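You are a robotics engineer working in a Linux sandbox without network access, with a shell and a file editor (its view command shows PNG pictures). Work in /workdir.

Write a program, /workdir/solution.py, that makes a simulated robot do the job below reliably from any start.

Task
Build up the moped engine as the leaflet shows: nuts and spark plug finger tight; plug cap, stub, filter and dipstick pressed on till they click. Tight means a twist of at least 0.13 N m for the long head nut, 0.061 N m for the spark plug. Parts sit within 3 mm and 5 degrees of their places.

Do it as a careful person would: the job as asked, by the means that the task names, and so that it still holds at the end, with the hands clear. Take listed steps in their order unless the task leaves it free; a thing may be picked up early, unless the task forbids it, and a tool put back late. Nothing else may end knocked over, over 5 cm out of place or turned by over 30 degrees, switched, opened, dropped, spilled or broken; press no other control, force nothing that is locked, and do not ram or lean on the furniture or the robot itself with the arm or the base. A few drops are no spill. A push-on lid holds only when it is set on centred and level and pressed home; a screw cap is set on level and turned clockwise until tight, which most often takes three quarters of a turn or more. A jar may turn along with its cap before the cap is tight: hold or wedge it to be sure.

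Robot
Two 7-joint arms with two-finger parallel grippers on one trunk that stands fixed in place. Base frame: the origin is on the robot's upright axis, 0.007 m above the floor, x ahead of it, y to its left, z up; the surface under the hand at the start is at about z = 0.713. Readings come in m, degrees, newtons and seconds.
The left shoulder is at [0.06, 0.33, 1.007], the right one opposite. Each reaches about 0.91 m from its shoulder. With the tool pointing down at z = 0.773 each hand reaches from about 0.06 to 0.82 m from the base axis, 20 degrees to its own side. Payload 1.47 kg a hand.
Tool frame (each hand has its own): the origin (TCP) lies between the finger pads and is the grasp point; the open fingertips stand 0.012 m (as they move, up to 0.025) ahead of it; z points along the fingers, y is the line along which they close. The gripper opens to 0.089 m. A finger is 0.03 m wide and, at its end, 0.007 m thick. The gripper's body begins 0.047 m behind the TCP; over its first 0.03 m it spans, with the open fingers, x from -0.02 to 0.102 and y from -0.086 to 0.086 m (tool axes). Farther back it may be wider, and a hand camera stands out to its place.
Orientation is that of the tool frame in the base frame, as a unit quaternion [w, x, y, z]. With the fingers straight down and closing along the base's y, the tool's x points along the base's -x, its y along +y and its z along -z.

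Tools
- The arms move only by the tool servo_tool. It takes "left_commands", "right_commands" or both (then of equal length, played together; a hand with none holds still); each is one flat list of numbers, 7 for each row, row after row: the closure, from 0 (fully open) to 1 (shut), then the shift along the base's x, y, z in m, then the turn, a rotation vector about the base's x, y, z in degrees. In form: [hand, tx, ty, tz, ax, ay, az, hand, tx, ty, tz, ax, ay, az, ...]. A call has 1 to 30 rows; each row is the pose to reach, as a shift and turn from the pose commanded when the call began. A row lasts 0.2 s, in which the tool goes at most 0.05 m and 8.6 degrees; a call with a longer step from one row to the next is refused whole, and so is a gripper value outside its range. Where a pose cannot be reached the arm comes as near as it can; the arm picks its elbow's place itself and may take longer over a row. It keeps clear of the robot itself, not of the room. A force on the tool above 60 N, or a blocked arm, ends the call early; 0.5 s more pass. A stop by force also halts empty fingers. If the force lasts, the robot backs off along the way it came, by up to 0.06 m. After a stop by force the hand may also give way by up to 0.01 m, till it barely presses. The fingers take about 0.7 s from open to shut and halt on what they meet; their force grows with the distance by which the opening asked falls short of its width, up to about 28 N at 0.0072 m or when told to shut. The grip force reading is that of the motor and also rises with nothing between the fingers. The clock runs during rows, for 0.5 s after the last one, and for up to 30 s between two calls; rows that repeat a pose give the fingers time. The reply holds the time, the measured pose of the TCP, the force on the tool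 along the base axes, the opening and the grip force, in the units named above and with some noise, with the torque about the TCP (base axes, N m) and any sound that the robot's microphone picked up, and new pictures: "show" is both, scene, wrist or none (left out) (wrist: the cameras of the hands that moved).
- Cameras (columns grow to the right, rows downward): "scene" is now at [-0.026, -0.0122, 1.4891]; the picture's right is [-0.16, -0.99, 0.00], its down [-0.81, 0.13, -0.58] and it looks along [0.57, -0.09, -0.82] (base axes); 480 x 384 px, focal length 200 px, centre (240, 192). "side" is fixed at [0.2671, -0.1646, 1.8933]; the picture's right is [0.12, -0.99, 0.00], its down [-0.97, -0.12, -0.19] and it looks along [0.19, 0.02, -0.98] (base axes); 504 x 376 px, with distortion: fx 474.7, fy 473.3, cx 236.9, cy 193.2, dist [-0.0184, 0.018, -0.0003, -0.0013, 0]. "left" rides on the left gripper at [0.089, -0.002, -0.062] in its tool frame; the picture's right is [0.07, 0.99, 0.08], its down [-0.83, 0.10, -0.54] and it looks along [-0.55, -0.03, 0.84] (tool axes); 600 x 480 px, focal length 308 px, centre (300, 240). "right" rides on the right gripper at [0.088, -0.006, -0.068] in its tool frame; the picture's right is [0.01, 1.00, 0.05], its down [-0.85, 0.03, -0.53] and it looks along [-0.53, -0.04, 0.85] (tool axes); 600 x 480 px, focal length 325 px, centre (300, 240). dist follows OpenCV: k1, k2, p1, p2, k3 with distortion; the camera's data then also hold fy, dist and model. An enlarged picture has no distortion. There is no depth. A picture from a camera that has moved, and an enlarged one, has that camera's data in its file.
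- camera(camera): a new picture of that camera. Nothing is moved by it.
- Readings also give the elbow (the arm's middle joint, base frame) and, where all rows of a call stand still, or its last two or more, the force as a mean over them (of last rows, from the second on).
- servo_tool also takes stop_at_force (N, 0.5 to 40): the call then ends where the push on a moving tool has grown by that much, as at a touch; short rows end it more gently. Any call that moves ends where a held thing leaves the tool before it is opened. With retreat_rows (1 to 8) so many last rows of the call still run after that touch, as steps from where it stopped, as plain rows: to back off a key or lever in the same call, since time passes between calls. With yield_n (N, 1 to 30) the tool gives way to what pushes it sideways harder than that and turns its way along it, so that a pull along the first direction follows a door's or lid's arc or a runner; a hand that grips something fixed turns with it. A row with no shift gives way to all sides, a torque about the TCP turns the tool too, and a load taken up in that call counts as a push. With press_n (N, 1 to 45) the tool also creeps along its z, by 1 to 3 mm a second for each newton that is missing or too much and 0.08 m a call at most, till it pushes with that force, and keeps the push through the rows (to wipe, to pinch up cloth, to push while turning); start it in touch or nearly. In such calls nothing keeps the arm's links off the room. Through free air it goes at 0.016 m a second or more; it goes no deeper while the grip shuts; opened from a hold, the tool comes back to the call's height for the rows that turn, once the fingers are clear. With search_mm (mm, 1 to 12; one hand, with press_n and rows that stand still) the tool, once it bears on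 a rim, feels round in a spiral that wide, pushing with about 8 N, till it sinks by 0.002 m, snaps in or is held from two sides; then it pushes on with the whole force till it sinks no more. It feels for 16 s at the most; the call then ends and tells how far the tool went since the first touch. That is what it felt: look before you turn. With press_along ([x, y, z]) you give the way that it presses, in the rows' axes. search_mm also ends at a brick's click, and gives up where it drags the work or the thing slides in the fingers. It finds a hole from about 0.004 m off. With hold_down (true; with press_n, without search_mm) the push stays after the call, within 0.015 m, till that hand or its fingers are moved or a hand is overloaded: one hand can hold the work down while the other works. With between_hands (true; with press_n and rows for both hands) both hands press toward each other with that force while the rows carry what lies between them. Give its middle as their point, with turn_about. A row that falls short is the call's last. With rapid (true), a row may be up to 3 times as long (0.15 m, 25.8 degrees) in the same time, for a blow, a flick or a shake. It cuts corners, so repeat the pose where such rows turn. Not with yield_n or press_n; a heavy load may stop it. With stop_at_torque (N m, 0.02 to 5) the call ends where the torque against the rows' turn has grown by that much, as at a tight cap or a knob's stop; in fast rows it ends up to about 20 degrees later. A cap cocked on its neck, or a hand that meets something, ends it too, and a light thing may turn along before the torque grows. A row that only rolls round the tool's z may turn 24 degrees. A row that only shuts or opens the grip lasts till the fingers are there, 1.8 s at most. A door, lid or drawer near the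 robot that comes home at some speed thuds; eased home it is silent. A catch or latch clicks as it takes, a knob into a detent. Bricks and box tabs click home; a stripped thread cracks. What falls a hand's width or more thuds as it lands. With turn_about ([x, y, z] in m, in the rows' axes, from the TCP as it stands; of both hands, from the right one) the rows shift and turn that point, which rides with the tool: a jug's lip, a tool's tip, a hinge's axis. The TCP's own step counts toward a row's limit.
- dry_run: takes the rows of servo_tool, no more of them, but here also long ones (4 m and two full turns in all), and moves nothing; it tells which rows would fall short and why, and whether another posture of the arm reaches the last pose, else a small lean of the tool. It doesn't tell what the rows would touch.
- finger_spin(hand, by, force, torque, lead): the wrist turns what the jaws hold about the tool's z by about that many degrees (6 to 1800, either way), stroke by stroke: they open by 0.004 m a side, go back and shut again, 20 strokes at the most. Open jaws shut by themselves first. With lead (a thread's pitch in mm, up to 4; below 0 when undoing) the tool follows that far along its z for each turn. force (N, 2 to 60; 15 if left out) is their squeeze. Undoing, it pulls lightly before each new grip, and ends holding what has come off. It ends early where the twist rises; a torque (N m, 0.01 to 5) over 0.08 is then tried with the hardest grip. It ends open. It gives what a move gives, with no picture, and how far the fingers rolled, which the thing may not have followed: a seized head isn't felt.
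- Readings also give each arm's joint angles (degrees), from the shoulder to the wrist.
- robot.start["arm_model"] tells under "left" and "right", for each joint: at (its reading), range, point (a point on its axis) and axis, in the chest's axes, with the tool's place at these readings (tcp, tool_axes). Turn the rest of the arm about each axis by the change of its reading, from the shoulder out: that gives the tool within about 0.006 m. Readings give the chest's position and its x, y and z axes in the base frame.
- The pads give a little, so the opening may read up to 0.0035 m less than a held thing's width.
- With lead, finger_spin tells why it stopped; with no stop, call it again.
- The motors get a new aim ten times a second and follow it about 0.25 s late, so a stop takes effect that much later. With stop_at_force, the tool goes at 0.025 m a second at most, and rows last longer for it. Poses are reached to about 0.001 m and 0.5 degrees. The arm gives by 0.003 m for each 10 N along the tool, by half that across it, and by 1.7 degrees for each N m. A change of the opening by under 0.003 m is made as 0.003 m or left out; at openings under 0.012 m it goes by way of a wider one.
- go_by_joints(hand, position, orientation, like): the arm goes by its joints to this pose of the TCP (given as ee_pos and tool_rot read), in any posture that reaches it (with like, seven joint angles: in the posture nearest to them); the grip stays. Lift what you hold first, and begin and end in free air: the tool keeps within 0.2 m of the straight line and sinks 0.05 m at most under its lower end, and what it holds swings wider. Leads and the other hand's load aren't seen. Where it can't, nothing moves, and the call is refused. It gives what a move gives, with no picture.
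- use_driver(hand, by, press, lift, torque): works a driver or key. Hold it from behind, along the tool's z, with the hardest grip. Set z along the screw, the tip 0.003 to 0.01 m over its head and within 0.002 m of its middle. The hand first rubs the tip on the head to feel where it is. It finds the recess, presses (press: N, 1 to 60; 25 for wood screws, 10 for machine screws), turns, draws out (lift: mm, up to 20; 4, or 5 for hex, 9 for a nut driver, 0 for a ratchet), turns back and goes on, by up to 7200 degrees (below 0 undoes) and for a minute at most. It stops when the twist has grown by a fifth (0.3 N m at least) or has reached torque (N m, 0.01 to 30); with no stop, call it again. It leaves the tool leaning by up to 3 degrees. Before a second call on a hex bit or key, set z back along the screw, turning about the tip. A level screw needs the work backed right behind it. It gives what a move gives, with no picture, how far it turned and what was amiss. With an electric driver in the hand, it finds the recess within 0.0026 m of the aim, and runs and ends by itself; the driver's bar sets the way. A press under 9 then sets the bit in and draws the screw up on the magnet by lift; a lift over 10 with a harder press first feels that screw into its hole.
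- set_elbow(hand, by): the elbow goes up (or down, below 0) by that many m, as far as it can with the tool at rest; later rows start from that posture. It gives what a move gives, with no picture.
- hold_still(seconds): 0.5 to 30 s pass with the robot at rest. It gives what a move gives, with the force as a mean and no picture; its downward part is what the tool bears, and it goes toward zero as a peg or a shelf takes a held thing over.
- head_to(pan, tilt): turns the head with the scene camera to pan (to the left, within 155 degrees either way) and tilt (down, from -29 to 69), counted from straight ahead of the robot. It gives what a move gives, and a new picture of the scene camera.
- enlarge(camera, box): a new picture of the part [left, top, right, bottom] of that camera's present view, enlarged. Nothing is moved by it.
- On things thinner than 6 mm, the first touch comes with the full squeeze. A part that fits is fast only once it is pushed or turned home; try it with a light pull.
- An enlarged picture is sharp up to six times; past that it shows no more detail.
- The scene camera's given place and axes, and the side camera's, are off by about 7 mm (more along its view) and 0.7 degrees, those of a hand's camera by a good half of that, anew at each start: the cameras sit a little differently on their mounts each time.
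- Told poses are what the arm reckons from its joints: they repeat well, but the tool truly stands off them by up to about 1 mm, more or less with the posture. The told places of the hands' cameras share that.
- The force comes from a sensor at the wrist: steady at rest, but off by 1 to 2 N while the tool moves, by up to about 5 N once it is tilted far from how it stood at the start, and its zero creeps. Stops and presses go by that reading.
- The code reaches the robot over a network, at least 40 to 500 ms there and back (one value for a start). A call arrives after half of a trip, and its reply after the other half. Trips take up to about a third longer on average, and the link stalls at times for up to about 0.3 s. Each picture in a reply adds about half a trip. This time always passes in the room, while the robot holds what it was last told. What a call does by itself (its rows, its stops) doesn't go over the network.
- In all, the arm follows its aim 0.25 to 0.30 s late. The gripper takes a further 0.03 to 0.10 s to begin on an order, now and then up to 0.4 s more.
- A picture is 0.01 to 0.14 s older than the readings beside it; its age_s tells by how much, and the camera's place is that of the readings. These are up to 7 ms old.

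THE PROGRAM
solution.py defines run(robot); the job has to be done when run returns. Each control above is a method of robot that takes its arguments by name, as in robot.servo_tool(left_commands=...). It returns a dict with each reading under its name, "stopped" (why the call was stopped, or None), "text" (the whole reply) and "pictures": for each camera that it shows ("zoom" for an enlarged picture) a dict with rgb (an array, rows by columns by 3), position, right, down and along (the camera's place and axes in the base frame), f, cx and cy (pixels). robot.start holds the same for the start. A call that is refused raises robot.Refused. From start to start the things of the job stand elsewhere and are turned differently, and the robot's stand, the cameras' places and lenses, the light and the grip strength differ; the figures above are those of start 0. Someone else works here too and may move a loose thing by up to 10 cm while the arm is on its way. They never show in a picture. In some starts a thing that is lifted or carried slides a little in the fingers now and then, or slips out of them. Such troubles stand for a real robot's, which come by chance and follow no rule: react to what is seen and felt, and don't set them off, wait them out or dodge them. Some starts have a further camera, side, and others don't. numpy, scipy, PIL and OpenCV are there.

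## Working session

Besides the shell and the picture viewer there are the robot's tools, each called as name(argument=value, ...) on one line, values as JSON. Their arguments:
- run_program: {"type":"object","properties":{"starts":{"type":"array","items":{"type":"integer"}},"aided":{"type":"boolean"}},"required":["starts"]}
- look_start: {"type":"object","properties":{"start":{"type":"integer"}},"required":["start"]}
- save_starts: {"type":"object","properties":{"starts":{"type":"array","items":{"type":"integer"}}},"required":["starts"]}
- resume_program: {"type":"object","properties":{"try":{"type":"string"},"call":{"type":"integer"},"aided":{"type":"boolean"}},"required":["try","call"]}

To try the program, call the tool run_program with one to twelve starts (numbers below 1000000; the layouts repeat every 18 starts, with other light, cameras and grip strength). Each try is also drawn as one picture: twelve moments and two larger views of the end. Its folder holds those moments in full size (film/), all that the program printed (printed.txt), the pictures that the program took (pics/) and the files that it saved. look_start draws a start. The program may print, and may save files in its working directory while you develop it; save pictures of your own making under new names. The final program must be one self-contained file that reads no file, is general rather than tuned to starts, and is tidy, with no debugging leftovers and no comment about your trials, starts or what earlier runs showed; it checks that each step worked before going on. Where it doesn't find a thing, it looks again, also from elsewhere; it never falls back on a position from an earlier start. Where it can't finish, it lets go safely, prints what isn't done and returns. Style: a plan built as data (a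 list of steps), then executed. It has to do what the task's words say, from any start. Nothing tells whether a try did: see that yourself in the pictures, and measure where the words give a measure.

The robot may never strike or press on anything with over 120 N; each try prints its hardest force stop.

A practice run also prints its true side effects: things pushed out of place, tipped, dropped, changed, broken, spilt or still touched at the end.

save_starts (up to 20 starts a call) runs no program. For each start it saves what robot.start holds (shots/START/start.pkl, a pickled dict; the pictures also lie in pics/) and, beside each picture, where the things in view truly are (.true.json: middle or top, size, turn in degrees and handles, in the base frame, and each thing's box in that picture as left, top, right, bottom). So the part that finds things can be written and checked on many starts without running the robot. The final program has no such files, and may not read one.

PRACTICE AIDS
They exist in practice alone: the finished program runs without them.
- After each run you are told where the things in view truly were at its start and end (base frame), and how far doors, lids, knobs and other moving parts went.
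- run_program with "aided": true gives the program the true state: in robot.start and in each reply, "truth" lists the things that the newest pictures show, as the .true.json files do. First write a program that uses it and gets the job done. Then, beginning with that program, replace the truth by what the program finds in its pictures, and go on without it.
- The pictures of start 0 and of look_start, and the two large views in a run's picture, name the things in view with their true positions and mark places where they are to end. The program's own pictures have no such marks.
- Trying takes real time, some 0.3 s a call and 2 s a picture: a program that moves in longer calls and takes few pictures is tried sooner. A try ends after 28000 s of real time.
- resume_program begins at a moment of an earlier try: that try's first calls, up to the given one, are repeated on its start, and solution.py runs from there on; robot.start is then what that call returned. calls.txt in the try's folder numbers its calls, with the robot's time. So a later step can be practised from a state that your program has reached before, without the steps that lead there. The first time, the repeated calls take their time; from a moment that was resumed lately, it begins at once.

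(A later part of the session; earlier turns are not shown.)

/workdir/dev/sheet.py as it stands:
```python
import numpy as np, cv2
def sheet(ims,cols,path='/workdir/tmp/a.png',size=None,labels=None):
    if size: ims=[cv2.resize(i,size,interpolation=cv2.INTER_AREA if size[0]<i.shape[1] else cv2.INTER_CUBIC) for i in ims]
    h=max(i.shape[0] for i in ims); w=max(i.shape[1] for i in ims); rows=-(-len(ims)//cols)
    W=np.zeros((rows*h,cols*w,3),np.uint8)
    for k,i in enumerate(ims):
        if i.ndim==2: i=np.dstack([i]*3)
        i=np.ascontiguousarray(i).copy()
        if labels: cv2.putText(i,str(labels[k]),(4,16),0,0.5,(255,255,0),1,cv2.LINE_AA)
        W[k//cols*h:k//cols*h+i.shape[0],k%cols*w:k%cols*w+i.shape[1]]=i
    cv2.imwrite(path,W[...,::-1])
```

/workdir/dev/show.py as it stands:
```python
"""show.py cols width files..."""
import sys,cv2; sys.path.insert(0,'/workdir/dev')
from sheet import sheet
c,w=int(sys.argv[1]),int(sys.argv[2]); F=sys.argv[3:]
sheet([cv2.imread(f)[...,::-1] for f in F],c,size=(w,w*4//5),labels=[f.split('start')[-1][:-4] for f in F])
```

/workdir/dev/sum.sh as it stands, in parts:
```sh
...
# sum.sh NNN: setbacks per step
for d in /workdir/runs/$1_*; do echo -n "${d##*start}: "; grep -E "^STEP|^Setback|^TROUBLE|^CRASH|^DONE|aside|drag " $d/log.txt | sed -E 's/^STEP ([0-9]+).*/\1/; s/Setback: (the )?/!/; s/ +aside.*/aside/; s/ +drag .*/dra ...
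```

run_program(starts=[19,21,23,25,26,28], aided=true)

```text
start 19: the program ran to its end; ended at 3793 s after 1815 calls; force stops 0; side effects: eng stick on the floor; picture: runs/050_start19/film.png
truly, at the start (base frame, m): base gasket middle [0.307, 0.076, 0.733], turned 108.0 degrees; finned cylinder barrel middle [0.43, 0.151, 0.749], turned -53.0 degrees; copper head gasket middle [0.307, 0.188, 0.733], turned 70.0 degrees; cylinder head middle [0.513, 0.287, 0.732], turned 152.0 degrees; thick washer middle [0.271, -0.206, 0.734], turned -57.0 degrees; thick washer middle [0.275, -0.253, 0.734], turned 84.0 degrees; thick washer middle [0.278, -0.3, 0.734], turned -103.0 degrees; thick washer middle [0.282, -0.348, 0.734], turned -70.0 degrees; long head nut middle [0.561, -0.231, 0.722], turned 142.0 degrees; long head nut middle [0.314, -0.019, 0.722], turned 25.0 degrees; long head nut middle [0.605, -0.21, 0.722], turned 96.0 degrees; long head nut middle [0.537, -0.176, 0.722], turned -124.0 degrees; spark plug middle [0.575, -0.01, 0.724], turned 72.0 degrees; spark plug cap middle [0.55, 0.094, 0.726], turned -102.0 degrees; intake stub middle [0.244, -0.037, 0.73], turned 101.0 degrees; air filter middle [0.581, -0.101, 0.739], turned 18.0 degrees
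truly, at the end (base frame, m): base gasket middle [0.428, 0.034, 0.82], turned 91.0 degrees; finned cylinder barrel middle [0.428, 0.033, 0.855], turned -89.0 degrees; copper head gasket middle [0.197, 0.29, 0.716], turned 177.0 degrees; cylinder head middle [0.429, 0.033, 0.906], turned -90.0 degrees; thick washer middle [0.272, -0.208, 0.734], turned -56.0 degrees; thick washer middle [0.452, 0.009, 0.914], turned 173.0 degrees; thick washer middle [0.404, 0.058, 0.914], turned 17.0 degrees; thick washer middle [0.328, -0.33, 0.722], turned -109.0 degrees; long head nut middle [0.451, 0.009, 0.938], turned 18.0 degrees; long head nut middle [0.404, 0.058, 0.938], turned -15.0 degrees; long head nut middle [0.605, -0.21, 0.722], turned 96.0 degrees; long head nut middle [0.537, -0.176, 0.722], turned -124.0 degrees; spark plug middle [0.429, 0.033, 0.934], turned 80.0 degrees; spark plug cap middle [0.429, 0.033, 0.973], turned -90.0 degrees; intake stub middle [0.429, -0.056, 0.813], turned -88.0 degrees; air filter middle [0.429, -0.056, 0.843], turned -120.0 degrees

start 21: the program ran to its end; ended at 819 s after 379 calls; force stops 0; side effects: eng rest on the floor; eng head gasket on the floor; the hand isn't clear of eng barrel; picture: runs/050_start21/film.png
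truly, at the start (base frame, m): base gasket middle [0.286, 0.458, 0.73], turned 93.0 degrees; finned cylinder barrel middle [0.439, 0.486, 0.748], turned 66.0 degrees; copper head gasket middle [0.31, 0.35, 0.73], turned -78.0 degrees; cylinder head middle [0.549, 0.489, 0.731], turned -174.0 degrees; thick washer middle [0.354, -0.11, 0.733], turned 106.0 degrees; thick washer middle [0.358, -0.155, 0.733], turned -90.0 degrees; thick washer middle [0.365, -0.201, 0.733], turned -71.0 degrees; thick washer middle [0.369, -0.248, 0.733], turned 78.0 degrees; long head nut middle [0.599, 0.207, 0.721], turned 38.0 degrees; long head nut middle [0.744, -0.059, 0.721], turned 135.0 degrees; long head nut middle [0.34, 0.037, 0.721], turned -45.0 degrees; long head nut middle [0.295, 0.246, 0.721], turned -44.0 degrees; spark plug middle [0.258, -0.034, 0.723], turned -126.0 degrees; spark plug cap middle [0.523, -0.012, 0.725], turned -153.0 degrees; intake stub middle [0.629, -0.073, 0.729], turned 24.0 degrees; air filter middle [0.569, 0.077, 0.738], turned -65.0 degrees
truly, at the end (base frame, m):

start 23: the program ran to its end; ended at 3598 s after 1979 calls; force stops 0; side effects: eng plug on the floor; eng stick on the floor; eng rest hangs over the edge; picture: runs/050_start23/film.png
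truly, at the start (base frame, m): base gasket middle [0.325, 0.4, 0.734], turned -88.0 degrees; finned cylinder barrel middle [0.525, 0.297, 0.749], turned 117.0 degrees; copper head gasket middle [0.353, 0.303, 0.734], turned -76.0 degrees; cylinder head middle [0.55, 0.458, 0.733], turned -18.0 degrees; thick washer middle [0.381, -0.114, 0.734], turned 120.0 degrees; thick washer middle [0.379, -0.157, 0.734], turned -90.0 degrees; thick washer middle [0.378, -0.201, 0.734], turned -82.0 degrees; thick washer middle [0.377, -0.244, 0.734], turned 70.0 degrees; long head nut middle [0.329, 0.162, 0.724], turned -172.0 degrees; long head nut middle [0.318, -0.007, 0.724], turned -134.0 degrees; long head nut middle [0.43, -0.276, 0.724], turned 137.0 degrees; long head nut middle [0.313, -0.203, 0.724], turned 50.0 degrees; spark plug middle [0.366, 0.061, 0.725], turned -144.0 degrees; spark plug cap middle [0.464, -0.314, 0.727], turned -8.0 degrees; intake stub middle [0.559, -0.33, 0.731], turned -89.0 degrees; air filter middle [0.6, 0.04, 0.739], turned 58.0 degrees
truly, at the end (base frame, m): base gasket middle [0.236, 0.493, 0.718], turned 5.0 degrees; finned cylinder barrel middle [0.49, 0.166, 0.843], turned -86.0 degrees; copper head gasket middle [0.288, 0.394, 0.718], turned -10.0 degrees; cylinder head middle [0.49, 0.166, 0.889], turned 94.0 degrees; thick washer middle [0.379, -0.114, 0.734], turned 123.0 degrees; thick washer middle [0.512, 0.144, 0.897], turned -16.0 degrees; thick washer middle [0.382, -0.127, 0.727], turned -114.0 degrees; thick washer middle [0.468, 0.187, 0.897], turned -90.0 degrees; long head nut middle [0.512, 0.144, 0.919], turned 150.0 degrees; long head nut middle [0.126, -0.146, 0.052], turned 158.0 degrees; long head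 nut middle [0.43, -0.276, 0.724], turned 137.0 degrees; long head nut middle [0.468, 0.187, 0.92], turned -74.0 degrees; spark plug middle [0.037, -0.387, 0.005], turned -82.0 degrees; spark plug cap middle [0.495, 0.165, 0.916], turned -100.0 degrees; intake stub middle [0.495, 0.084, 0.807], turned 122.0 degrees; air filter middle [0.495, 0.084, 0.834], turned 119.0 degrees

start 25: the program ran to its end; ended at 3000 s after 1595 calls; force stops 0; side effects: eng boot on the floor; eng block was pushed out of place; picture: runs/050_start25/film.png
truly, at the start (base frame, m): base gasket middle [0.468, 0.23, 0.745], turned -87.0 degrees; finned cylinder barrel middle [0.69, 0.031, 0.763], turned -176.0 degrees; copper head gasket middle [0.475, 0.121, 0.745], turned -87.0 degrees; cylinder head middle [0.697, 0.196, 0.745], turned -115.0 degrees; thick washer middle [0.457, -0.168, 0.747], turned -90.0 degrees; thick washer middle [0.456, -0.215, 0.747], turned -90.0 degrees; thick washer middle [0.456, -0.263, 0.747], turned -90.0 degrees; thick washer middle [0.456, -0.31, 0.747], turned -90.0 degrees; long head nut middle [0.741, -0.345, 0.735], turned -143.0 degrees; long head nut middle [0.444, -0.103, 0.735], turned 160.0 degrees; long head nut middle [0.398, -0.072, 0.735], turned 152.0 degrees; long head nut middle [0.495, -0.109, 0.735], turned -60.0 degrees; spark plug middle [0.645, -0.274, 0.737], turned -51.0 degrees; spark plug cap middle [0.483, -0.001, 0.739], turned 43.0 degrees; intake stub middle [0.432, -0.532, 0.744], turned -79.0 degrees; air filter middle [0.584, -0.527, 0.752], turned -124.0 degrees
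truly, at the end (base frame, m):

start 26: the program ran to its end; ended at 4130 s after 1847 calls; force stops 0; side effects: eng rest hangs over the edge; picture: runs/050_start26/film.png
truly, at the start (base frame, m): base gasket middle [0.41, 0.363, 0.739], turned -96.0 degrees; finned cylinder barrel middle [0.523, 0.327, 0.756], turned 93.0 degrees; copper head gasket middle [0.414, 0.248, 0.739], turned 87.0 degrees; cylinder head middle [0.688, 0.414, 0.739], turned -91.0 degrees; thick washer middle [0.455, -0.105, 0.741], turned -122.0 degrees; thick washer middle [0.433, -0.148, 0.741], turned -111.0 degrees; thick washer middle [0.411, -0.188, 0.741], turned -119.0 degrees; thick washer middle [0.39, -0.231, 0.741], turned -129.0 degrees; long head nut middle [0.594, -0.147, 0.729], turned 135.0 degrees; long head nut middle [0.614, -0.208, 0.729], turned -72.0 degrees; long head nut middle [0.403, -0.031, 0.729], turned 80.0 degrees; long head nut middle [0.355, -0.168, 0.729], turned -156.0 degrees; spark plug middle [0.341, 0.186, 0.731], turned 35.0 degrees; spark plug cap middle [0.654, 0.031, 0.733], turned 143.0 degrees; intake stub middle [0.345, 0.048, 0.737], turned 53.0 degrees; air filter middle [0.605, -0.067, 0.746], turned -120.0 degrees
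truly, at the end (base frame, m):

start 28: the program ran to its end; ended at 875 s after 448 calls; force stops 0; side effects: none; picture: runs/050_start28/film.png
truly, at the start (base frame, m): base gasket middle [0.442, 0.165, 0.736], turned -48.0 degrees; finned cylinder barrel middle [0.7, 0.463, 0.75], turned -159.0 degrees; copper head gasket middle [0.418, 0.268, 0.736], turned -90.0 degrees; cylinder head middle [0.665, 0.283, 0.734], turned 6.0 degrees; thick washer middle [0.475, -0.198, 0.736], turned 66.0 degrees; thick washer middle [0.477, -0.241, 0.736], turned -101.0 degrees; thick washer middle [0.48, -0.284, 0.736], turned -104.0 degrees; thick washer middle [0.48, -0.328, 0.736], turned 106.0 degrees; long head nut middle [0.458, 0.076, 0.725], turned 89.0 degrees; long head nut middle [0.544, -0.104, 0.725], turned -151.0 degrees; long head nut middle [0.72, 0.093, 0.725], turned 18.0 degrees; long head nut middle [0.777, -0.373, 0.725], turned -97.0 degrees; spark plug middle [0.738, -0.182, 0.727], turned 88.0 degrees; spark plug cap middle [0.531, -0.292, 0.729], turned 141.0 degrees; intake stub middle [0.77, -0.091, 0.733], turned -79.0 degrees; air filter middle [0.483, -0.033, 0.741], turned -37.0 degrees
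truly, at the end (base frame, m): base gasket middle [0.629, 0.033, 0.815], turned 95.0 degrees; finned cylinder barrel middle [0.628, 0.032, 0.847], turned 95.0 degrees; copper head gasket middle [0.629, 0.032, 0.879], turned -85.0 degrees; cylinder head middle [0.621, 0.125, 0.734], turned -3.0 degrees; thick washer middle [0.475, -0.198, 0.736], turned 66.0 degrees; thick washer middle [0.477, -0.241, 0.736], turned -101.0 degrees; thick washer middle [0.48, -0.284, 0.736], turned -104.0 degrees; thick washer middle [0.48, -0.328, 0.736], turned 106.0 degrees; long head nut middle [0.458, 0.076, 0.725], turned 89.0 degrees; long head nut middle [0.544, -0.104, 0.725], turned -151.0 degrees; long head nut middle [0.72, 0.093, 0.725], turned 18.0 degrees; long head nut middle [0.777, -0.373, 0.725], turned -97.0 degrees; spark plug middle [0.738, -0.182, 0.727], turned 88.0 degrees; spark plug cap middle [0.531, -0.292, 0.729], turned 141.0 degrees; intake stub middle [0.77, -0.091, 0.733], turned -79.0 degrees; air filter middle [0.483, -0.033, 0.741], turned -37.0 degrees
```

```bash
cd /workdir; for d in runs/050_*; do echo -n "${d##*start}: "; grep -E "^STEP|^Setback|^TROUBLE|^CRASH|^DONE|aside|drag |DROPPED" $d/log.txt | grep -v "dropped" | sed -E 's/^STEP ([0-9]+).*/\n  \1/; s/Setback: (the )?/!/; s/ +aside ([0-9]+).*/as\1/; s/ +drag .*/drag/; s/ +DROPPED [0-9]+ \[.* ([0-9.]+) *\]/D\1/; s/!no .* is to be seen./!unseen/' | tr '\n' ' ' | tr -s ' '; echo; done
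```

```text
19:  0 D0.185 1 !fingers did not get the cylinder barrel. D0.267 as90 D0.114 as90 !fingers did not get the cylinder barrel. as90 D0.1 as90 as0 2 D0.107 drag drag drag drag drag !copper head gasket cannot be taken to its seat. !fingers did not get the copper head gasket. !copper head gasket slipped out. TROUBLE gave up [([0.197, 0.29, 0.716], 0)] 3 D0.152 as45 D0.108 as90 D0.112 as90 as45 4 D0.048 5 D0.109 !fingers did not get the washer. 8 as90 D0.127 as90 9 D0.135 as90 as90 12 as95 D0.225 as95 D0.181 as93 13 as91 D0.155 as88 D0.055 as90 14 D0.088 D0.081 as90 as40 15 D0.079 D0.147 !unseen !unseen !unseen TROUBLE gave up [] 16 D0.154 as90 D0.094 !unseen as90 DONE 
21:  0 D0.107 drag drag !fingers did not get the base gasket. 1 D0.134 as90 D0.215 as90 D0.145 !unseen as90 !cylinder barrel has been moved. as90 !cylinder barrel has been moved. TROUBLE gave up [([0.553, 0.381, 0.834], 90)] 
23:  0 D0.105 drag drag drag drag drag !base gasket cannot be taken to its seat. !fingers did not get the base gasket. !fingers did not get the base gasket. TROUBLE gave up [([0.236, 0.493, 0.718], 0)] 1 D0.171 as0 D0.127 as90 D0.103 as90 as0 2 !there is no room for a hand. !there is no room for a hand. !there is no room for a hand. !there is no room for a hand. TROUBLE gave up [([0.288, 0.394, 0.718], 0)] 3 D0.077 D0.162 D0.131 4 D0.167 as45 5 D0.141 as45 !fingers did not get the washer. 8 D0.074 9 as90 D0.081 as90 12 D0.235 !unseen !unseen !unseen !unseen TROUBLE gave up [([0.037, -0.387, 0.005], 95)] 13 D0.071 D0.207 as90 !plug cap is not on its seat. !plug cap is not on its seat. !plug cap is not on its seat. !plug cap is not on its seat. TROUBLE gave up [([0.495, 0.165, 0.916], 0)] 14 D0.103 as40 D0.055 15 D0.083 D0.07 !unseen !unseen !unseen TROUBLE gave up [] 16 D0.213 as90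 D0.137 as0 DONE 
25:  0 D0.137 drag drag 1 D0.097 D0.132 D0.181 as90 as0 !cylinder barrel has been moved. as0 2 D0.084 drag drag 3 D0.168 D0.237 D0.105 4 D0.219 5 D0.222 8 D0.206 as90 !fingers did not get the head nut. as90 9 D0.049 12 D0.225 !fingers did not get the spark plug. as94 !fingers did not get the spark plug. !fingers did not get the spark plug. !fingers did not get the spark plug. TROUBLE gave up [([0.629, -0.303, 0.737], 95)] 13 as90 D0.076 as90 D0.053 !unseen !unseen !unseen TROUBLE gave up [([0.317, 0.103, 0.019], 90)] 14 D0.105 as0 D0.178 as0 15 as90 D0.214 as90 D0.143 !there is no room to grip the dipstick. !there is no room to grip the dipstick. !there is no room to grip the dipstick. TROUBLE gave up [([0.458, 0.171, 0.74], 90)] 16 D0.082 !unseen !unseen !unseen !unseen TROUBLE gave up [([0.598, -0.489, 0.794], 0)] DONE 
26:  0 D0.177 drag drag drag 1 D0.133 as90 D0.143 as90 D0.069 as90 as89 as0 2 D0.222 !there is no room for a hand. !there is no room for a hand. !there is no room for a hand. TROUBLE gave up [([0.357, 0.462, 0.929], 0)] 3 D0.148 as45 D0.08 as45 D0.158 as45 4 D0.105 !fingers did not get the washer. 5 D0.193 as3 8 D0.107 as90 9 as90 D0.092 as90 !fingers did not get the head nut. as90 12 as95 D0.179 !left arm has no free way. !right arm has no free way. D0.175 as95 13 as90 D0.115 D0.072 as92 14 D0.125 D0.153 as43 15 D0.25 D0.062 as90 16 D0.146 D0.118 !unseen !unseen !unseen TROUBLE gave up [([0.605, -0.067, 0.746], 0)] DONE 
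28:  0 D0.182 drag 1 D0.115 as90 D0.127 as90 !cylinder barrel slipped out. as90 as0 2 !copper head gasket slipped out. 3 D0.209 D0.256 !there is no room to grip the cylinder head. !there is no room to grip the cylinder head. !there is no room to grip the cylinder head. !there is no room to grip the cylinder head. TROUBLE gave up [([0.621, 0.125, 0.734], 0)] 
```

```bash
cd /workdir && cat > dev/st.sh <<'EOF'
#!/bin/bash
# st.sh RUN k [lines]: one step's log
sed -n "/^STEP $2 /,/^STEP/p" /workdir/runs/$1/log.txt | sed 's/np.float64//g; s/array//g' | grep -vE "${4:-POSTURE|REFUSED}" | cut -c1-140 | head -${3:-60} | tr '\n' ';' | tr -s ' '; echo
EOF
chmod +x dev/st.sh; dev/st.sh 050_start19 2 70; echo; dev/st.sh 050_start23 0 70;  echo; dev/st.sh 050_start21 0 30
```

```text
STEP 2 copper head gasket call 303 t 671.4 real 635; n0307_053_locate 0.96 [-0.5 0.3 0. ] ; plan ((0.28), 'right', 10, 10); n0312_054_hover 0.97 [2. 0.5 1. ] ; gripped 58.1 [0.2 0.5 0.3]; DROPPED 50 [0.341 0.179 0.107];Setback: dropped.; n0323_055_locate 0.20 [9.3 1.8 0. ] ; n0326_056_again 0.97 [20.4 2.8 0.4] ; lies 4.4 -0.1; plan None; drag 0.73 [[0.361, 0.182], [0.393, 0.283], [0.192, 0.28]]; [332] row 26 (right hand): F; dragged [0.9 0.6 1.5] [-0. -1. 6.]; dragged [ 0.3 -0.2 1.3] [ 0. -1. 4.]; dragged [1.5 0.7 1.5] [1. 0. 5.]; dragged [-0.2 0.8 1.4] [1. 1. 5.]; n0341_057_locate 0.20 [ 9.5 -8.3 0. ] ; n0344_058_again 0.97 [14.1 -6.3 0. ] ; lies 0.5 -0.3; plan None; drag 0.09 [[0.206, 0.274], [0.243, 0.281], [0.192, 0.28]]; [347] row 25 (right hand): F; dragged [-0.9 1.2 1.4] [-1. 0. 5.]; dragged [0.7 1. 1.3] [-0. -0. 6.]; dragged [1.4 0.2 1.7] [ 1. -1. 6.]; dragged [1.7 0.2 1.4] [2. 0. 6.]; n0356_059_locate 0.89 [1.7 0.1 0. ] ; n0359_060_again 0.87 [ 1.7 -0.1 -0.1] ; lies 0.9 -0.6; plan None; drag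 0.1 [[0.194, 0.28], [0.243, 0.281], [0.192, 0.28]]; [362] row 25 (right hand): F; dragged [-0.3 2. 1.3] [-1. 0. 6.]; dragged [1.2 0.5 1.6] [-0. -0. 5.]; dragged [ 1.9 -0.5 1.6] [1. 1. 4.]; dragged [ 1.7 -0.4 1.5] [2. 1. 5.]; n0370_061_locate 0.89 [ 1.6 -1.1 0. ] ; n0373_062_again 0.87 [ 1.7 -1.1 -0.1] ; lies 0.5 -0.4; plan None; drag 0.1 [[0.194, 0.279], [0.243, 0.281], [0.192, 0.28]]; [376] row 25 (right hand): F; dragged [-0.5 1.6 1.4] [-1. -0. 6.]; dragged [0.2 1. 1.3] [-1. -0. 5.]; dragged [2.2 0. 1.3] [ 1. -0. 5.]; dragged [ 0.5 -0.3 1.4] [2. 0. 4.]; n0385_063_locate 0.88 [ 1.7 -0.5 0. ] ; n0388_064_again 0.87 [ 1.8 -0.5 -0. ] ; lies 0.7 -0.5; plan None; drag 0.1 [[0.194, 0.279], [0.243, 0.281], [0.192, 0.28]]; [391] row 25 (right hand): F; dragged [0. 1. 1.5] [-1. 0. 6.]; dragged [0.6 0.1 1.4] [-1. -0. 4.]; dragged [ 2.3 -0.1 1.3] [1. 0. 5.]; dragged [ 1.2 -0.1 1.4] [2. 1. 5.];Setback: the copper head gasket cannot be taken to its seat.; n0400_065_locate 0.89 [1.5 0.7 0. ] ; n0406_066_again 0.87 [1.4 0.6 0.1] ; lies 1.7 -1.0; plan ((0.76), 'right', 18, 20); n0412_067_hover 0.88 [ 0.1 -0.1 -0.6] ; [416] row 1 (right hand): the held thing left the tool; gripped 48.0 [0.7 1.7 4.1];Setback: the fingers did not get the copper head gasket.; n0423_068_locate 0.92 [ 2.9 10.7 0. ] ; n0427_069_again 0.89 [ 3. 10.5 1.3] ; lies 2.1 0.6; plan ((0.84), 'right', 18, 20);

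STEP 0 base gasket call 50 t 96.9 real 204; n0054_001_locate 0.96 [ 0.4 -0.4 0. ] ; plan ((0.48), 'left', 20, 20); n0058_002_hover 0.92 [-0.1 -0.6 0.3] ; gripped 58.1 [-0.1 0.2 0.3]; DROPPED 37 [0.387 0.393 0.105];Setback: dropped.; n0069_003_locate 0.07 [-8.7 -3.3 0. ] ; n0072_004_again 0.92 [-21.4 8.4 5. ] ; lies 14.9 1.3; plan None; drag 0.91 [[0.366, 0.401], [0.495, 0.542], [0.234, 0.525]]; [77] row 26 (left hand): F; dragged [-1. -0.7 0.6] [-3. -2. 5.]; dragged [0.6 0.2 0.3] [-2. -2. 5.]; dragged [0.5 0.5 0.8] [-0. -0. 7.]; dragged [ 1.9 0.3 -0. ] [3. 0. 6.]; n0087_005_locate 0.00 [8.2 6.3 0. ] ; n0090_006_again 0.00 [-19.5 11.4 -0.2] ; lies 1.4 -1.2; leads [((0.74), ([0.365, 0.401, 0.718])), ((0.64), ([0.367, 0.402, 0.734])), ((0.12), ([0.381, 0.354, 0.718]))]; n0102_007_locate 0.62 [-0.3 0.3 0. ] ; n0105_008_again 0.93 [0.5 0.6 7.9] ; lies 15.0 0.8; plan None; drag 0.89 [[0.366, 0.402], [0.495, 0.542], [0.234, 0.525]]; [109] row 25 (left hand): F; dragged [-0.4 -0.6 0.4] [-2. -2. 4.]; dragged [ 0.1 -0.5 0.4] [-2. -2. 4.]; dragged [1.6 1.1 0.3] [3. 0. 5.]; dragged [-0.3 0.5 0.2] [2. 0. 4.]; n0119_009_locate 0.00 [8.1 7.8 0. ] ; n0122_010_again 0.00 [-18. 10.2 4. ] ; lies 1.4 3.2; leads [((0.69), ([0.365, 0.402, 0.718])), ((0.59), ([0.367, 0.404, 0.734])), ((0.12), ([0.38 , 0.355, 0.718]))]; n0134_011_locate 0.51 [ 0.7 -1.1 0. ] ; n0137_012_again 0.94 [-0.6 -1.4 -7. ] ; lies 16.4 0.9; plan None; drag 0.87 [[0.366, 0.402], [0.467, 0.51], [0.236, 0.495]]; [142] row 25 (left hand): F; dragged [-0.6 -1. 0.3] [-4. -4. 8.]; dragged [0.9 0.9 0.5] [-2. -2. 4.]; dragged [1.8 1.4 0.2] [3. 0. 5.]; dragged [-1.9 -0.3 0.1] [-0. 2. 5.]; n0151_013_locate 0.00 [8. 8.2 0. ] ; n0154_014_again 0.00 [18.7 -6.4 0.3] ; lies 4.2 -2.0; leads [((0.64), ([0.366, 0.403, 0.718])), ((0.56), ([0.367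, 0.405, 0.734])), ((0.1), ([0.322, 0.399, 0.734]))]; n0166_015_locate 0.59 [-0.5 1.3 0. ] ; n0169_016_again 0.93 [0.5 0.9 8.8] ; lies 16.6 0.9; plan None; drag 0.81 [[0.367, 0.404], [0.495, 0.542], [0.234, 0.525]]; [174] row 24 (left hand): F; dragged [-0.5 -0.8 0.4] [-2. -3. 5.]; dragged [-0.6 1.5 0.5] [-3. -2. 5.]; dragged [0.6 0.7 0.1] [ 2. -0. 3.]; dragged [ 0.5 -0.4 0.3] [ 2. -0. 4.]; n0184_017_locate 0.00 [ 8. -4.1 0. ] ; n0187_018_again 0.00 [19.2 3.3 -0.2] ; lies 3.0 -2.0; leads [((0.82), ([0.372, 0.409, 0.718])), ((0.51), ([0.371, 0.414, 0.734])), ((0.09), ([0.377, 0.358, 0.718]))]; n0199_019_locate 0.39 [ 2. -2.9 0. ] ; n0202_020_again 0.95 [ 1.5 -4.7 -12.8] ; lies 5.4 0.2; plan None; drag 0.49 [[0.372, 0.409], [0.437, 0.508], [0.236, 0.495]]; [207] row 26 (left hand): F; dragged [ 0.3 -0.6 5.8] [-1. -1. 4.];

STEP 0 base gasket call 50 t 94.6 real 139; n0054_001_locate 0.93 [ 0.1 -0. 0. ] ; plan ((0.51), 'left', 20, 20); n0059_002_hover 0.87 [-0.2 -1.1 0.3] ; gripped 58.0 [0.2 0. 0.2]; DROPPED 25 [0.339 0.459 0.107];Setback: dropped.; n0070_003_locate 0.76 [-5. -0.3 0. ] ; n0073_004_again 0.83 [-4.5 -0.2 3. ] ; lies 15.4 0.7; plan None; drag 1.02 [[0.334, 0.458], [0.397, 0.595], [0.227, 0.59]]; [78] row 25 (left hand): F; dragged [-0.3 -0.3 13.6] [-0. 0. 1.]; dragged [-0.5 -0.3 10.6] [ 0. -0. -0.]; dragged [0.7 0.8 4. ] [ 1. -0. 4.]; dragged [ 0.7 -0.8 4. ] [ 1. -0. 5.]; n0088_005_locate 0.05 [-6.8 8.6 0. ] ; n0091_006_again 0.26 [ 23. -14.9 9.1] ; lies 2.2 7.7; leads [((0.84), ([0.251, 0.572, 0.716])), ((0.42), ([0.252, 0.576, 0.731])), ((0.09), ([0.278, 0.524, 0.716]))]; n0103_007_locate 0.58 [ 0.3 -0.7 0. ] ; n0106_008_again 0.82 [ 0.4 -0.6 3. ] ; lies 4.2 0.6; plan None; drag 0.08 [[0.251, 0.572], [0.279, 0.561], [0.228, 0.56]]; [110] row 26 (left hand):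 F; dragged [-0.5 0.2 4.6] [-1. 1. 6.]; dragged [0.1 0.1 5. ] [-0. -0. 4.]; dragged [1.4 0.6 4.6] [2. 0. 5.];
```

```bash
cd /workdir && R=runs/050_start; dev/st.sh 050_start25 12 40 'POSTURE|REFUSED|locate'; dev/st.sh 050_start25 15 60 'POSTURE|REFUSED|locate|grip' | tail -c 700; dev/st.sh 050_start28 3 60 | tail -c 500; dev/st.sh 050_start26 2 20;  dev/st.sh 050_start23 2 20; dev/st.sh 050_start25 16 16; dev/st.sh 050_start26 16 60 'POSTURE|REFUSED|locate|grip' | head -c 1500
```

```text
STEP 12 spark plug call 765 t 1486.2 real 1388; n0772_143_again 0.63 [-0.6 0.5 -0.8] ; lies 94.5 -0.8; plan ((1.03), 'right', 54, 41); n0775_144_hover 0.61 [-0.6 -0.5 -0. ] ; gripped 12.2 [ 0.1 -0.2 1. ]; [782] heard: thud; DROPPED 168 [ 0.673 -0.263 0.225];Setback: dropped.; n0788_146_again 0.13 [-10.5 -4.1 -1.7] ; lies 97.7 -1.6; leads [((0.66), ([ 0.652, -0.278, 0.742])), ((0.24), ([ 0.34 , -0.495, 0.742])), ((0.24), ([ 0.354, -0.62 , 0.742]))]; n0803_148_again 0.58 [ 0.1 0.2 -1.2] ; lies 94.7 -1.2; plan ((1.03), 'right', 54, 41); n0806_149_hover 0.55 [-0.8 -0.7 -0. ] ; [808] row 3 (right hand): F;Setback: the fingers did not get the spark plug.; n0815_151_again 0.66 [ 0.6 0.9 -0.8] ; lies 94.2 -0.9; plan ((0.99), 'right', 54, 40); aside 94 0 0.07 right 0; n0818_152_hover 0.53 [ 0.3 0.3 -0.1] ; [820] row 5 (right hand): F;Setback: the fingers did not get the spark plug.; n0827_154_again 0.62 [-0.4 -0.4 -0.3] ; lies 94.4 -0.4; plan ((1.01), 'right', 54, 40); n0830_155_hover 0.60 [-0.7 -0.5 0. ] ; [832] row 3 (right hand): F;Setback: the fingers did not get the spark plug.; n0839_157_again 0.60 [ 1.4 0.3 -0.5] ; lies 94.8 -0.4; plan ((1.03), 'right', 54, 41); n0842_158_hover 0.57 [-0.9 -0.7 0. ] ; [844] row 4 (right hand): F;Setback: the fingers did not get the spark plug.;TROUBLE gave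 up [([0.629, -0.303, 0.737], 95)];STEP 13 plug cap call 846 t 1628.8 real 1510;
03_198_hover 0.84 [-0.4 0.7 -0.2] ; [1212] row 17 (left hand): F; n1222_202_again 0.78 [ 1.5 -1.5 -0.2] ; lies 89.8 -0.1; plan ((0.87), 'right', 54, 36); n1226_203_hover 0.69 [-0.8 -0.5 -0. ] ; DROPPED 84 [0.577 0.251 0.143];Setback: dropped.; n1239_205_again 0.00 [14.5 -6.5 0.3] ; lies 90.2 0.1; leads [((0.69), ([0.454, 0.145, 0.741])), ((0.15), ([0.473, 0.169, 0.736])), ((0.0), ([ 0.436, -0.039, 0.736]))]; n1256_207_again 0.79 [-0. 0.2 -0. ] ; lies 90.4 -0.2; plan None; n1262_209_again 0.85 [-0.2 -0.4 -0. ] ; lies 89.9 0.2; plan None; n1268_211_again 0.84 [-0.1 0.3 0.2] ; lies 90.1 0.2; plan None;TROUBLE gave up [([0.458, 0.171, 0.74], 90)];STEP 16 air filter call 1269 t 2409.3 real 2109;
ate 0.87 [-0.6 -0. 0. ] ; n0432_076_again 0.85 [-0.6 -0.2 -0.3] ; lies 1.1 -0.0; plan None;Setback: there is no room to grip the cylinder head.; n0435_077_locate 0.80 [-0.1 1.6 0. ] ; n0438_078_again 0.80 [ 0.2 1.3 -0.7] ; lies 1.0 -0.6; plan None;Setback: there is no room to grip the cylinder head.; n0443_079_locate 0.82 [1.1 1.3 0. ] ; n0446_080_again 0.83 [0.9 1.6 0.8] ; lies 0.7 0.9; plan None;Setback: there is no room to grip the cylinder head.;TROUBLE gave up [([0.621, 0.125, 0.734], 0)];
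STEP 2 copper head gasket call 376 t 914.9 real 987; n0380_065_locate 0.00 [3.2 1.5 0. ] ; n0383_066_again 0.00 [ 19.6 -18.5 10.8] ; lies 0.8 26.0; leads [((0.91), ([0.357, 0.463, 0.74 ])), ((0.54), ([0.356, 0.465, 0.725])), ((0.32), ([0.312, 0.488, 0.74 ]))]; n0397_067_locate 0.94 [ 0.1 -0.4 0. ] ; n0400_068_again 0.94 [ 0. -0.2 -0.3] ; lies 0.2 15.1; plan ((0.28), 'left', 10, 10); n0403_069_hover 0.93 [-0.1 0. 0.3] ; gripped 57.8 [-0.2 -0. -0.1]; [410] heard: thud; DROPPED 28 [0.397 0.438 0.222];Setback: dropped.; n0413_070_locate 0.10 [ 6.1 -5.5 0. ] ; n0416_071_again 0.12 [-12.1 13.1 -0.6] ; lies 2.9 -2.0; leads [((0.92), ([0.368, 0.387, 0.725])), ((0.43), ([0.369, 0.386, 0.74 ])), ((0.22), ([0.311, 0.487, 0.74 ]))]; n0428_072_locate 0.96 [ 0.2 -0.6 0. ] ; n0431_073_again 0.96 [ 0.2 -0.5 0.4] ;
STEP 2 copper head gasket call 424 t 864.6 real 866; n0428_063_locate 0.00 [-1.7 6.4 0. ] ; n0431_064_again 0.00 [-18.8 18.6 9. ] ; lies 2.2 23.3; leads [((0.94), ([0.287, 0.395, 0.718])), ((0.75), ([0.289, 0.393, 0.734])), ((0.31), ([0.241, 0.403, 0.718]))]; n0443_065_locate 0.96 [ 0.6 -0.5 0. ] ; n0446_066_again 0.97 [ 0.6 -0.5 0.3] ; lies 0.7 -0.1; plan None;Setback: there is no room for a hand.; n0449_067_locate 0.96 [-0.2 0. 0. ] ; n0452_068_again 0.97 [-0.1 0. 0.1] ; lies 0.7 0.1; plan None;Setback: there is no room for a hand.; n0455_069_locate 0.96 [0. 0. 0.] ; n0458_070_again 0.97 [ 0. -0. 0.3] ; lies 0.7 0.3; plan None;Setback: there is no room for a hand.;
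STEP 16 air filter call 1269 t 2409.3 real 2109; n1273_212_locate 0.91 [-0.6 0.9 -0. ] ; plan ((0.14), 'right', 0, 0); n1276_213_hover 0.76 [-0. 0.5 -0.1] ; gripped 43.3 [ 0.5 0. -0.1]; DROPPED 91 [ 0.615 -0.423 0.082];Setback: dropped.; n1286_214_locate 0.07 [-5.4 -2.5 0. ] ; n1289_215_again 0.09 [9. 0.9 1.1] ; lies 91.4 1.8; leads [((0.35), ([ 0.354, -0.718, 0.752])), ((0.26), ([ 0.86 , -0.284, 0.752])), ((0.25), ([0.35 , 0.032, 0.752]))]; n1301_216_locate 0.10 [-3. 0.4 0. ] ; n1304_217_again 0.15 [-1.5 14.4 -0.2] ; lies 90.5 -0.4; n1307_218_locate 0.13 [-3.6 3.9 0. ] ; n1310_219_again 0.33 [10. 13.8 0.3] ;
STEP 16 air filter call 1512 t 3412.7 real 3084; plan ((0.11), 'right', 10, 10); n1518_285_hover 0.86 [-0.6 -1.9 -0.5] ; DROPPED 30 [ 0.587 -0.028 0.146];Setback: dropped.; n1534_287_again 0.00 [1.2 6.2 3.7] ; lies 84.9 4.4; leads [((0.39), ([ 0.811, -0.393, 0.747])), ((0.23), ([ 0.421, -0.165, 0.747])), ((0.22), ([ 0.502, -0.157, 0.747]))]; n1552_289_again 0.01 [ 5.6 10.2 11. ] ; lies 1.7 9.4; n1558_291_again 0.19 [14. 15.6 5.9] ; lies 91.5 5.3; n1566_293_again 0.16 [-16.3 16.3 5.3] ; lies 90.4 5.1; leads [((0.45), ([0.686, 0.322, 0.747])), ((0.18), ([ 0.445, -0.19 , 0.747])), ((0.15), ([ 0.622, -0.099, 0.747]))]; n1614_295_again 0.69 [0.2 0.8 0.7] ; lies 89.9 0.7; plan ((0.92), 'left', 54, 36); n1618_296_hover 0.60 [-0.2 -0.7 0.1] ; DROPPED 55 [0.69 0.301 0.118];Setback: dropped.; n1631_298_again 0.01 [-13.1 -3.9 -0.8] ; lies 0.4 0.4; leads [((0.33), ([ 0.487, -0.18 , 0.725])), ((0.3), ([ 0.465, -0.066, 0.747])), ((0.26), ([0.265, 0.435, 0.747]))]; n1647_300_again 0.11 [-6.8 15.3 -0.8] ; lies 89.4 0.3; n1653_302_again 0.15 [-9.1 -5.1 8.6] ; lies 89.2 8.4; n1660_304_again 0.11 [ 0.8 14.7 -0. ] ; lies 90.3 -0.2; leads [((0.14), ([0.286, 0.285, 0.747])), ((0.13), ([0.289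, 0.09 , 0.747])), ((0.13), ([ 0.623, -0.103, 0.747]))];Setback: no air filter is to be seen.; leads [((0.3), ([0.359, 0.381, 0.725])), ((0.21), ([ 0.53 , -0.092, 0.747])), ((0.21), ([ 0.367, -0.251, 0.747]))]; n1716_306_again 0.23 [-2.2 3.4 1.8] ; lies 89.6 2.9; n1724_308_again 0.11 [ 0.1 -0.7 5.2] ; lies 90.9
```

```bash
cd /workdir && R=runs/050_start; python dev/show.py 4 450 ${R}25/n0818_152_hover.jpg ${R}25/n1262_209_again.jpg ${R}28/n0438_078_again.jpg ${R}26/n0431_073_again.jpg ${R}23/n0446_066_again.jpg ${R}23/n0072_004_again.jpg ${R}21/n0073_004_again.jpg ${R}19/n0412_067_hover.jpg $(ls ${R}25/pics/*scene.png | sort -V | tail -1) $(ls ${R}26/pics/*scene.png | sort -V| tail -1) $(ls ${R}21/pics/*scene.png | sort -V| tail -1) $(ls ${R}21/*hover.jpg | tail -1)
```

```text
(no output)
```

View /workdir/tmp/a.png

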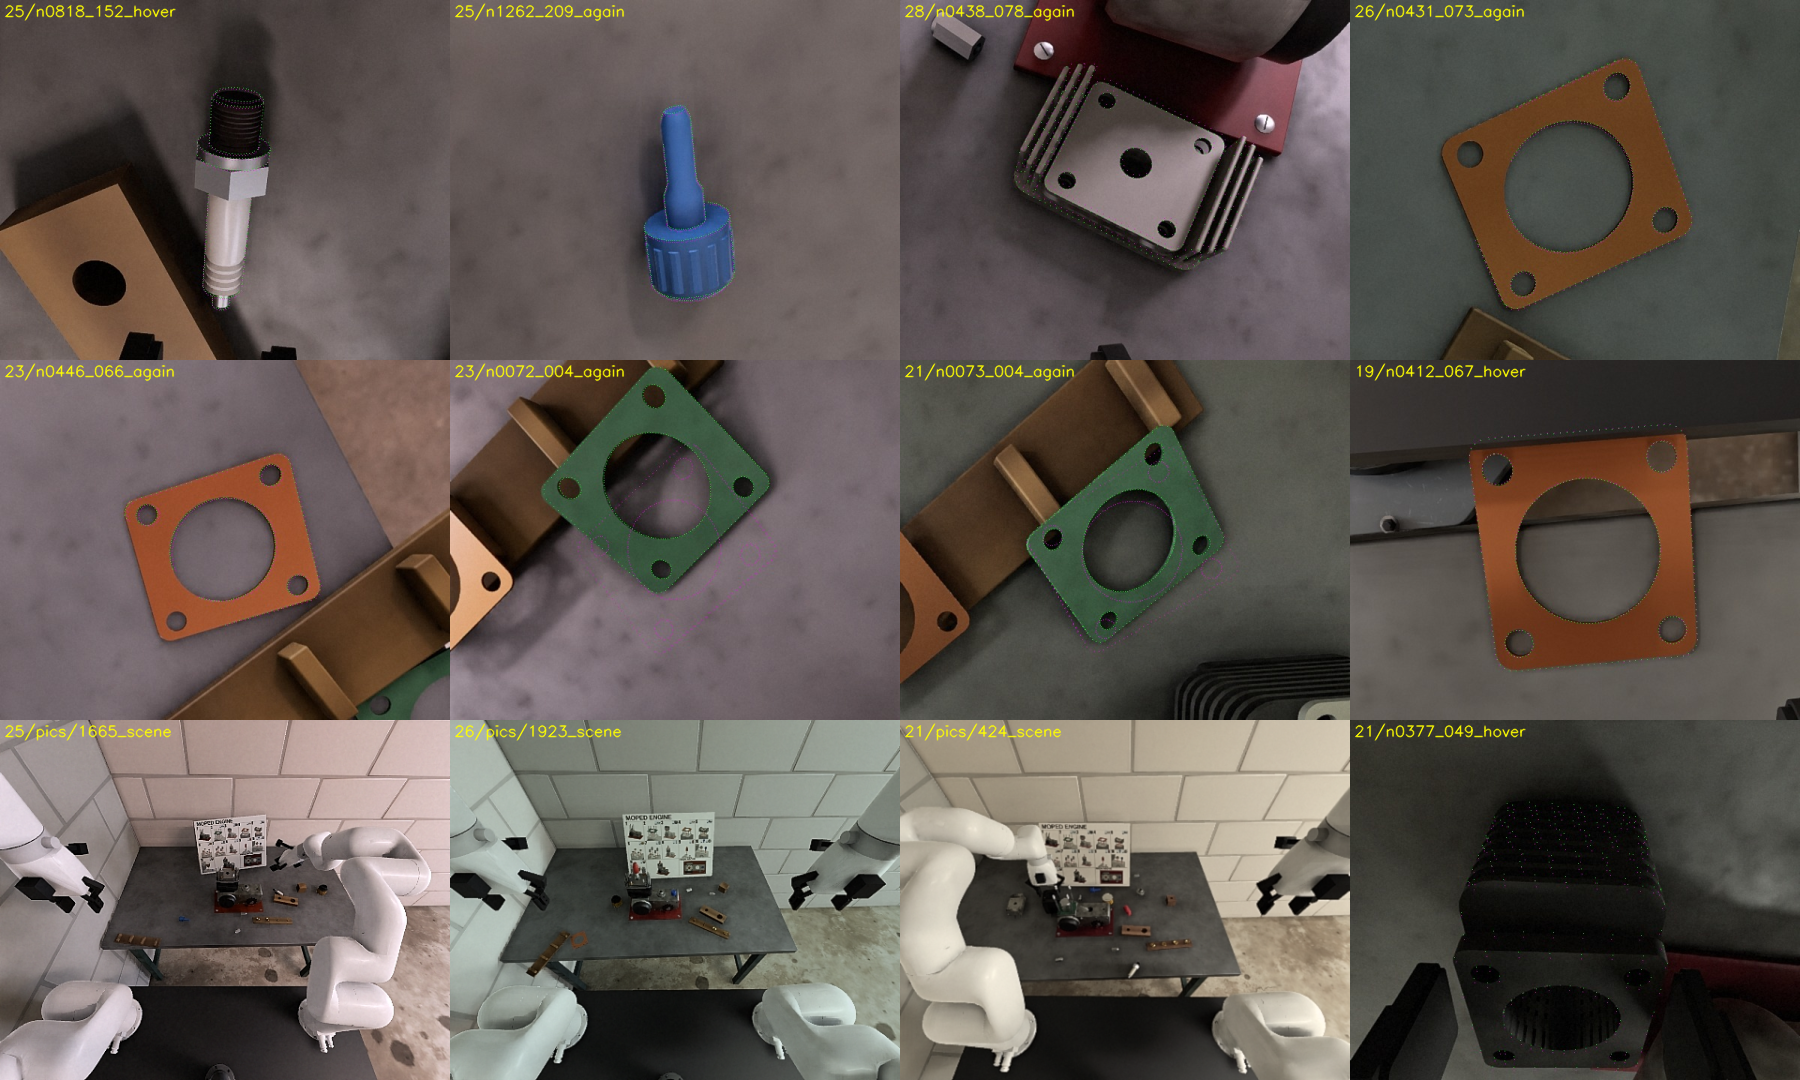

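```bash
cd /workdir && for s in 19 21 23 25 26; do grep -B5 -E "did not get the (washer|head nut|cyl|base)|has been moved|no free way" runs/050_start$s/log.txt | sed 's/np.float64//g; s/array//g' | grep -vE "POSTURE|REFUSED|locate|again" | cut -c1-100 | tr '\n' ';' | tr -s ' ' | sed "s/;--;/\n$s /g"; echo; done
```

```text
STEP 1 cylinder barrel call 111 t 256.5 real 248; plan ((0.19), 'left', 0, 0); n0121_014_hover 0.93 [ 0.8 -1.3 -0.2] ; [123] row 6 (left hand): F;Setback: the fingers did not get the cylinder barrel.
19  lies 86.8 -2.2; plan None; aside 90 90 0.69 left 42; n0204_028_hover 0.44 [ 0.8 0.1 -0. ] ; [206] row 2 (left hand): F;Setback: the fingers did not get the cylinder barrel.
19  lies 2.7 5.5; plan ((0.61), 'left', 11, 10); n0671_120_hover 0.60 [ 0. 1. -0.] ; [674] row 2 (left hand): F; gripped 5.1 [ 0.5 -0.8 5.9];Setback: the fingers did not get the washer.;
 plan ((0.55), 'left', 9, 10); n0128_011_hover 0.88 [ 1.2 -0.6 0.2] ; [131] heard: thud; [132] heard: thud; gripped 46.6 [ 0. -0.3 1.3];Setback: the fingers did not get the base gasket.
21  lies 177.4 -1.5; plan None; aside 90 0 1.93 left 10; n0365_046_hover 0.22 [-3.5 -1.6 -0.1] ;Setback: the cylinder barrel has been moved.
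21  lies 179.6 0.5; plan None; aside 90 0 1.49 left 10; n0377_049_hover 0.35 [ 1.8 0.1 -0.2] ;Setback: the cylinder barrel has been moved.;
 lies 5.0 0.1; plan ((0.61), 'left', 21, 20); n0226_023_hover 0.89 [-0.3 0.2 0.4] ; gripped 44.8 [ 0.2 -0. 0.1];Setback: the fingers did not get the base gasket.
23  lies 0.6 0.7; plan ((0.56), 'left', 20, 20); n0244_026_hover 0.88 [-0. 0.3 0.1] ; [246] row 5 (left hand): F;Setback: the fingers did not get the base gasket.
23  lies 91.8 5.4; plan None; aside 45 0 0.4 right 42; n0672_117_hover 0.76 [ 0.7 0.3 -0. ] ; gripped 1.7 [-0.1 0. 0.2];Setback: the fingers did not get the washer.;
 lies 89.6 0.7; plan ((1.16), 'left', 54, 36); aside 0 0 0.69 left 54; n0260_036_hover -0.00 [4.2 3.6 0. ] ;Setback: the cylinder barrel has been moved.
25  plan ((2.41), 'left', 10, 80); aside 90 0 0.85 left 10; n0656_118_hover 0.83 [-0.6 0.4 0.2] ; [659] row 3 (left hand): F; gripped 0.0 [ 1.1 -1.1 9.1];Setback: the fingers did not get the head nut.;
 lies 5.4 -1.1; plan ((0.22), 'left', 15, 10); n0595_112_hover 0.55 [ 0.3 -1.8 -0. ] ; [598] row 2 (left hand): F; gripped 0.0 [-0.3 -1.2 2.5];Setback: the fingers did not get the washer.
26  lies 89.8 -0.1; plan None; aside 90 0 1.36 right 10; n0840_162_hover 0.70 [-1.2 1.4 0.1] ; [842] row 6 (right hand): F;Setback: the fingers did not get the head nut.
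26 Setback: dropped.; lies 93.8 -1.3; leads [((0.58), ([0.441, 0.214, 0.737])), ((0.2), ([ 0.406, -0.18 , 0.737])), ((0.19), ([0.421, 0;Setback: the left arm has no free way.; leads [((0.53), ([0.441, 0.214, 0.737])), ((0.26), ([ 0.602, -0.195, 0.737])), ((0.18), ([ 0.557,;Setback: the right arm has no free way.;
```

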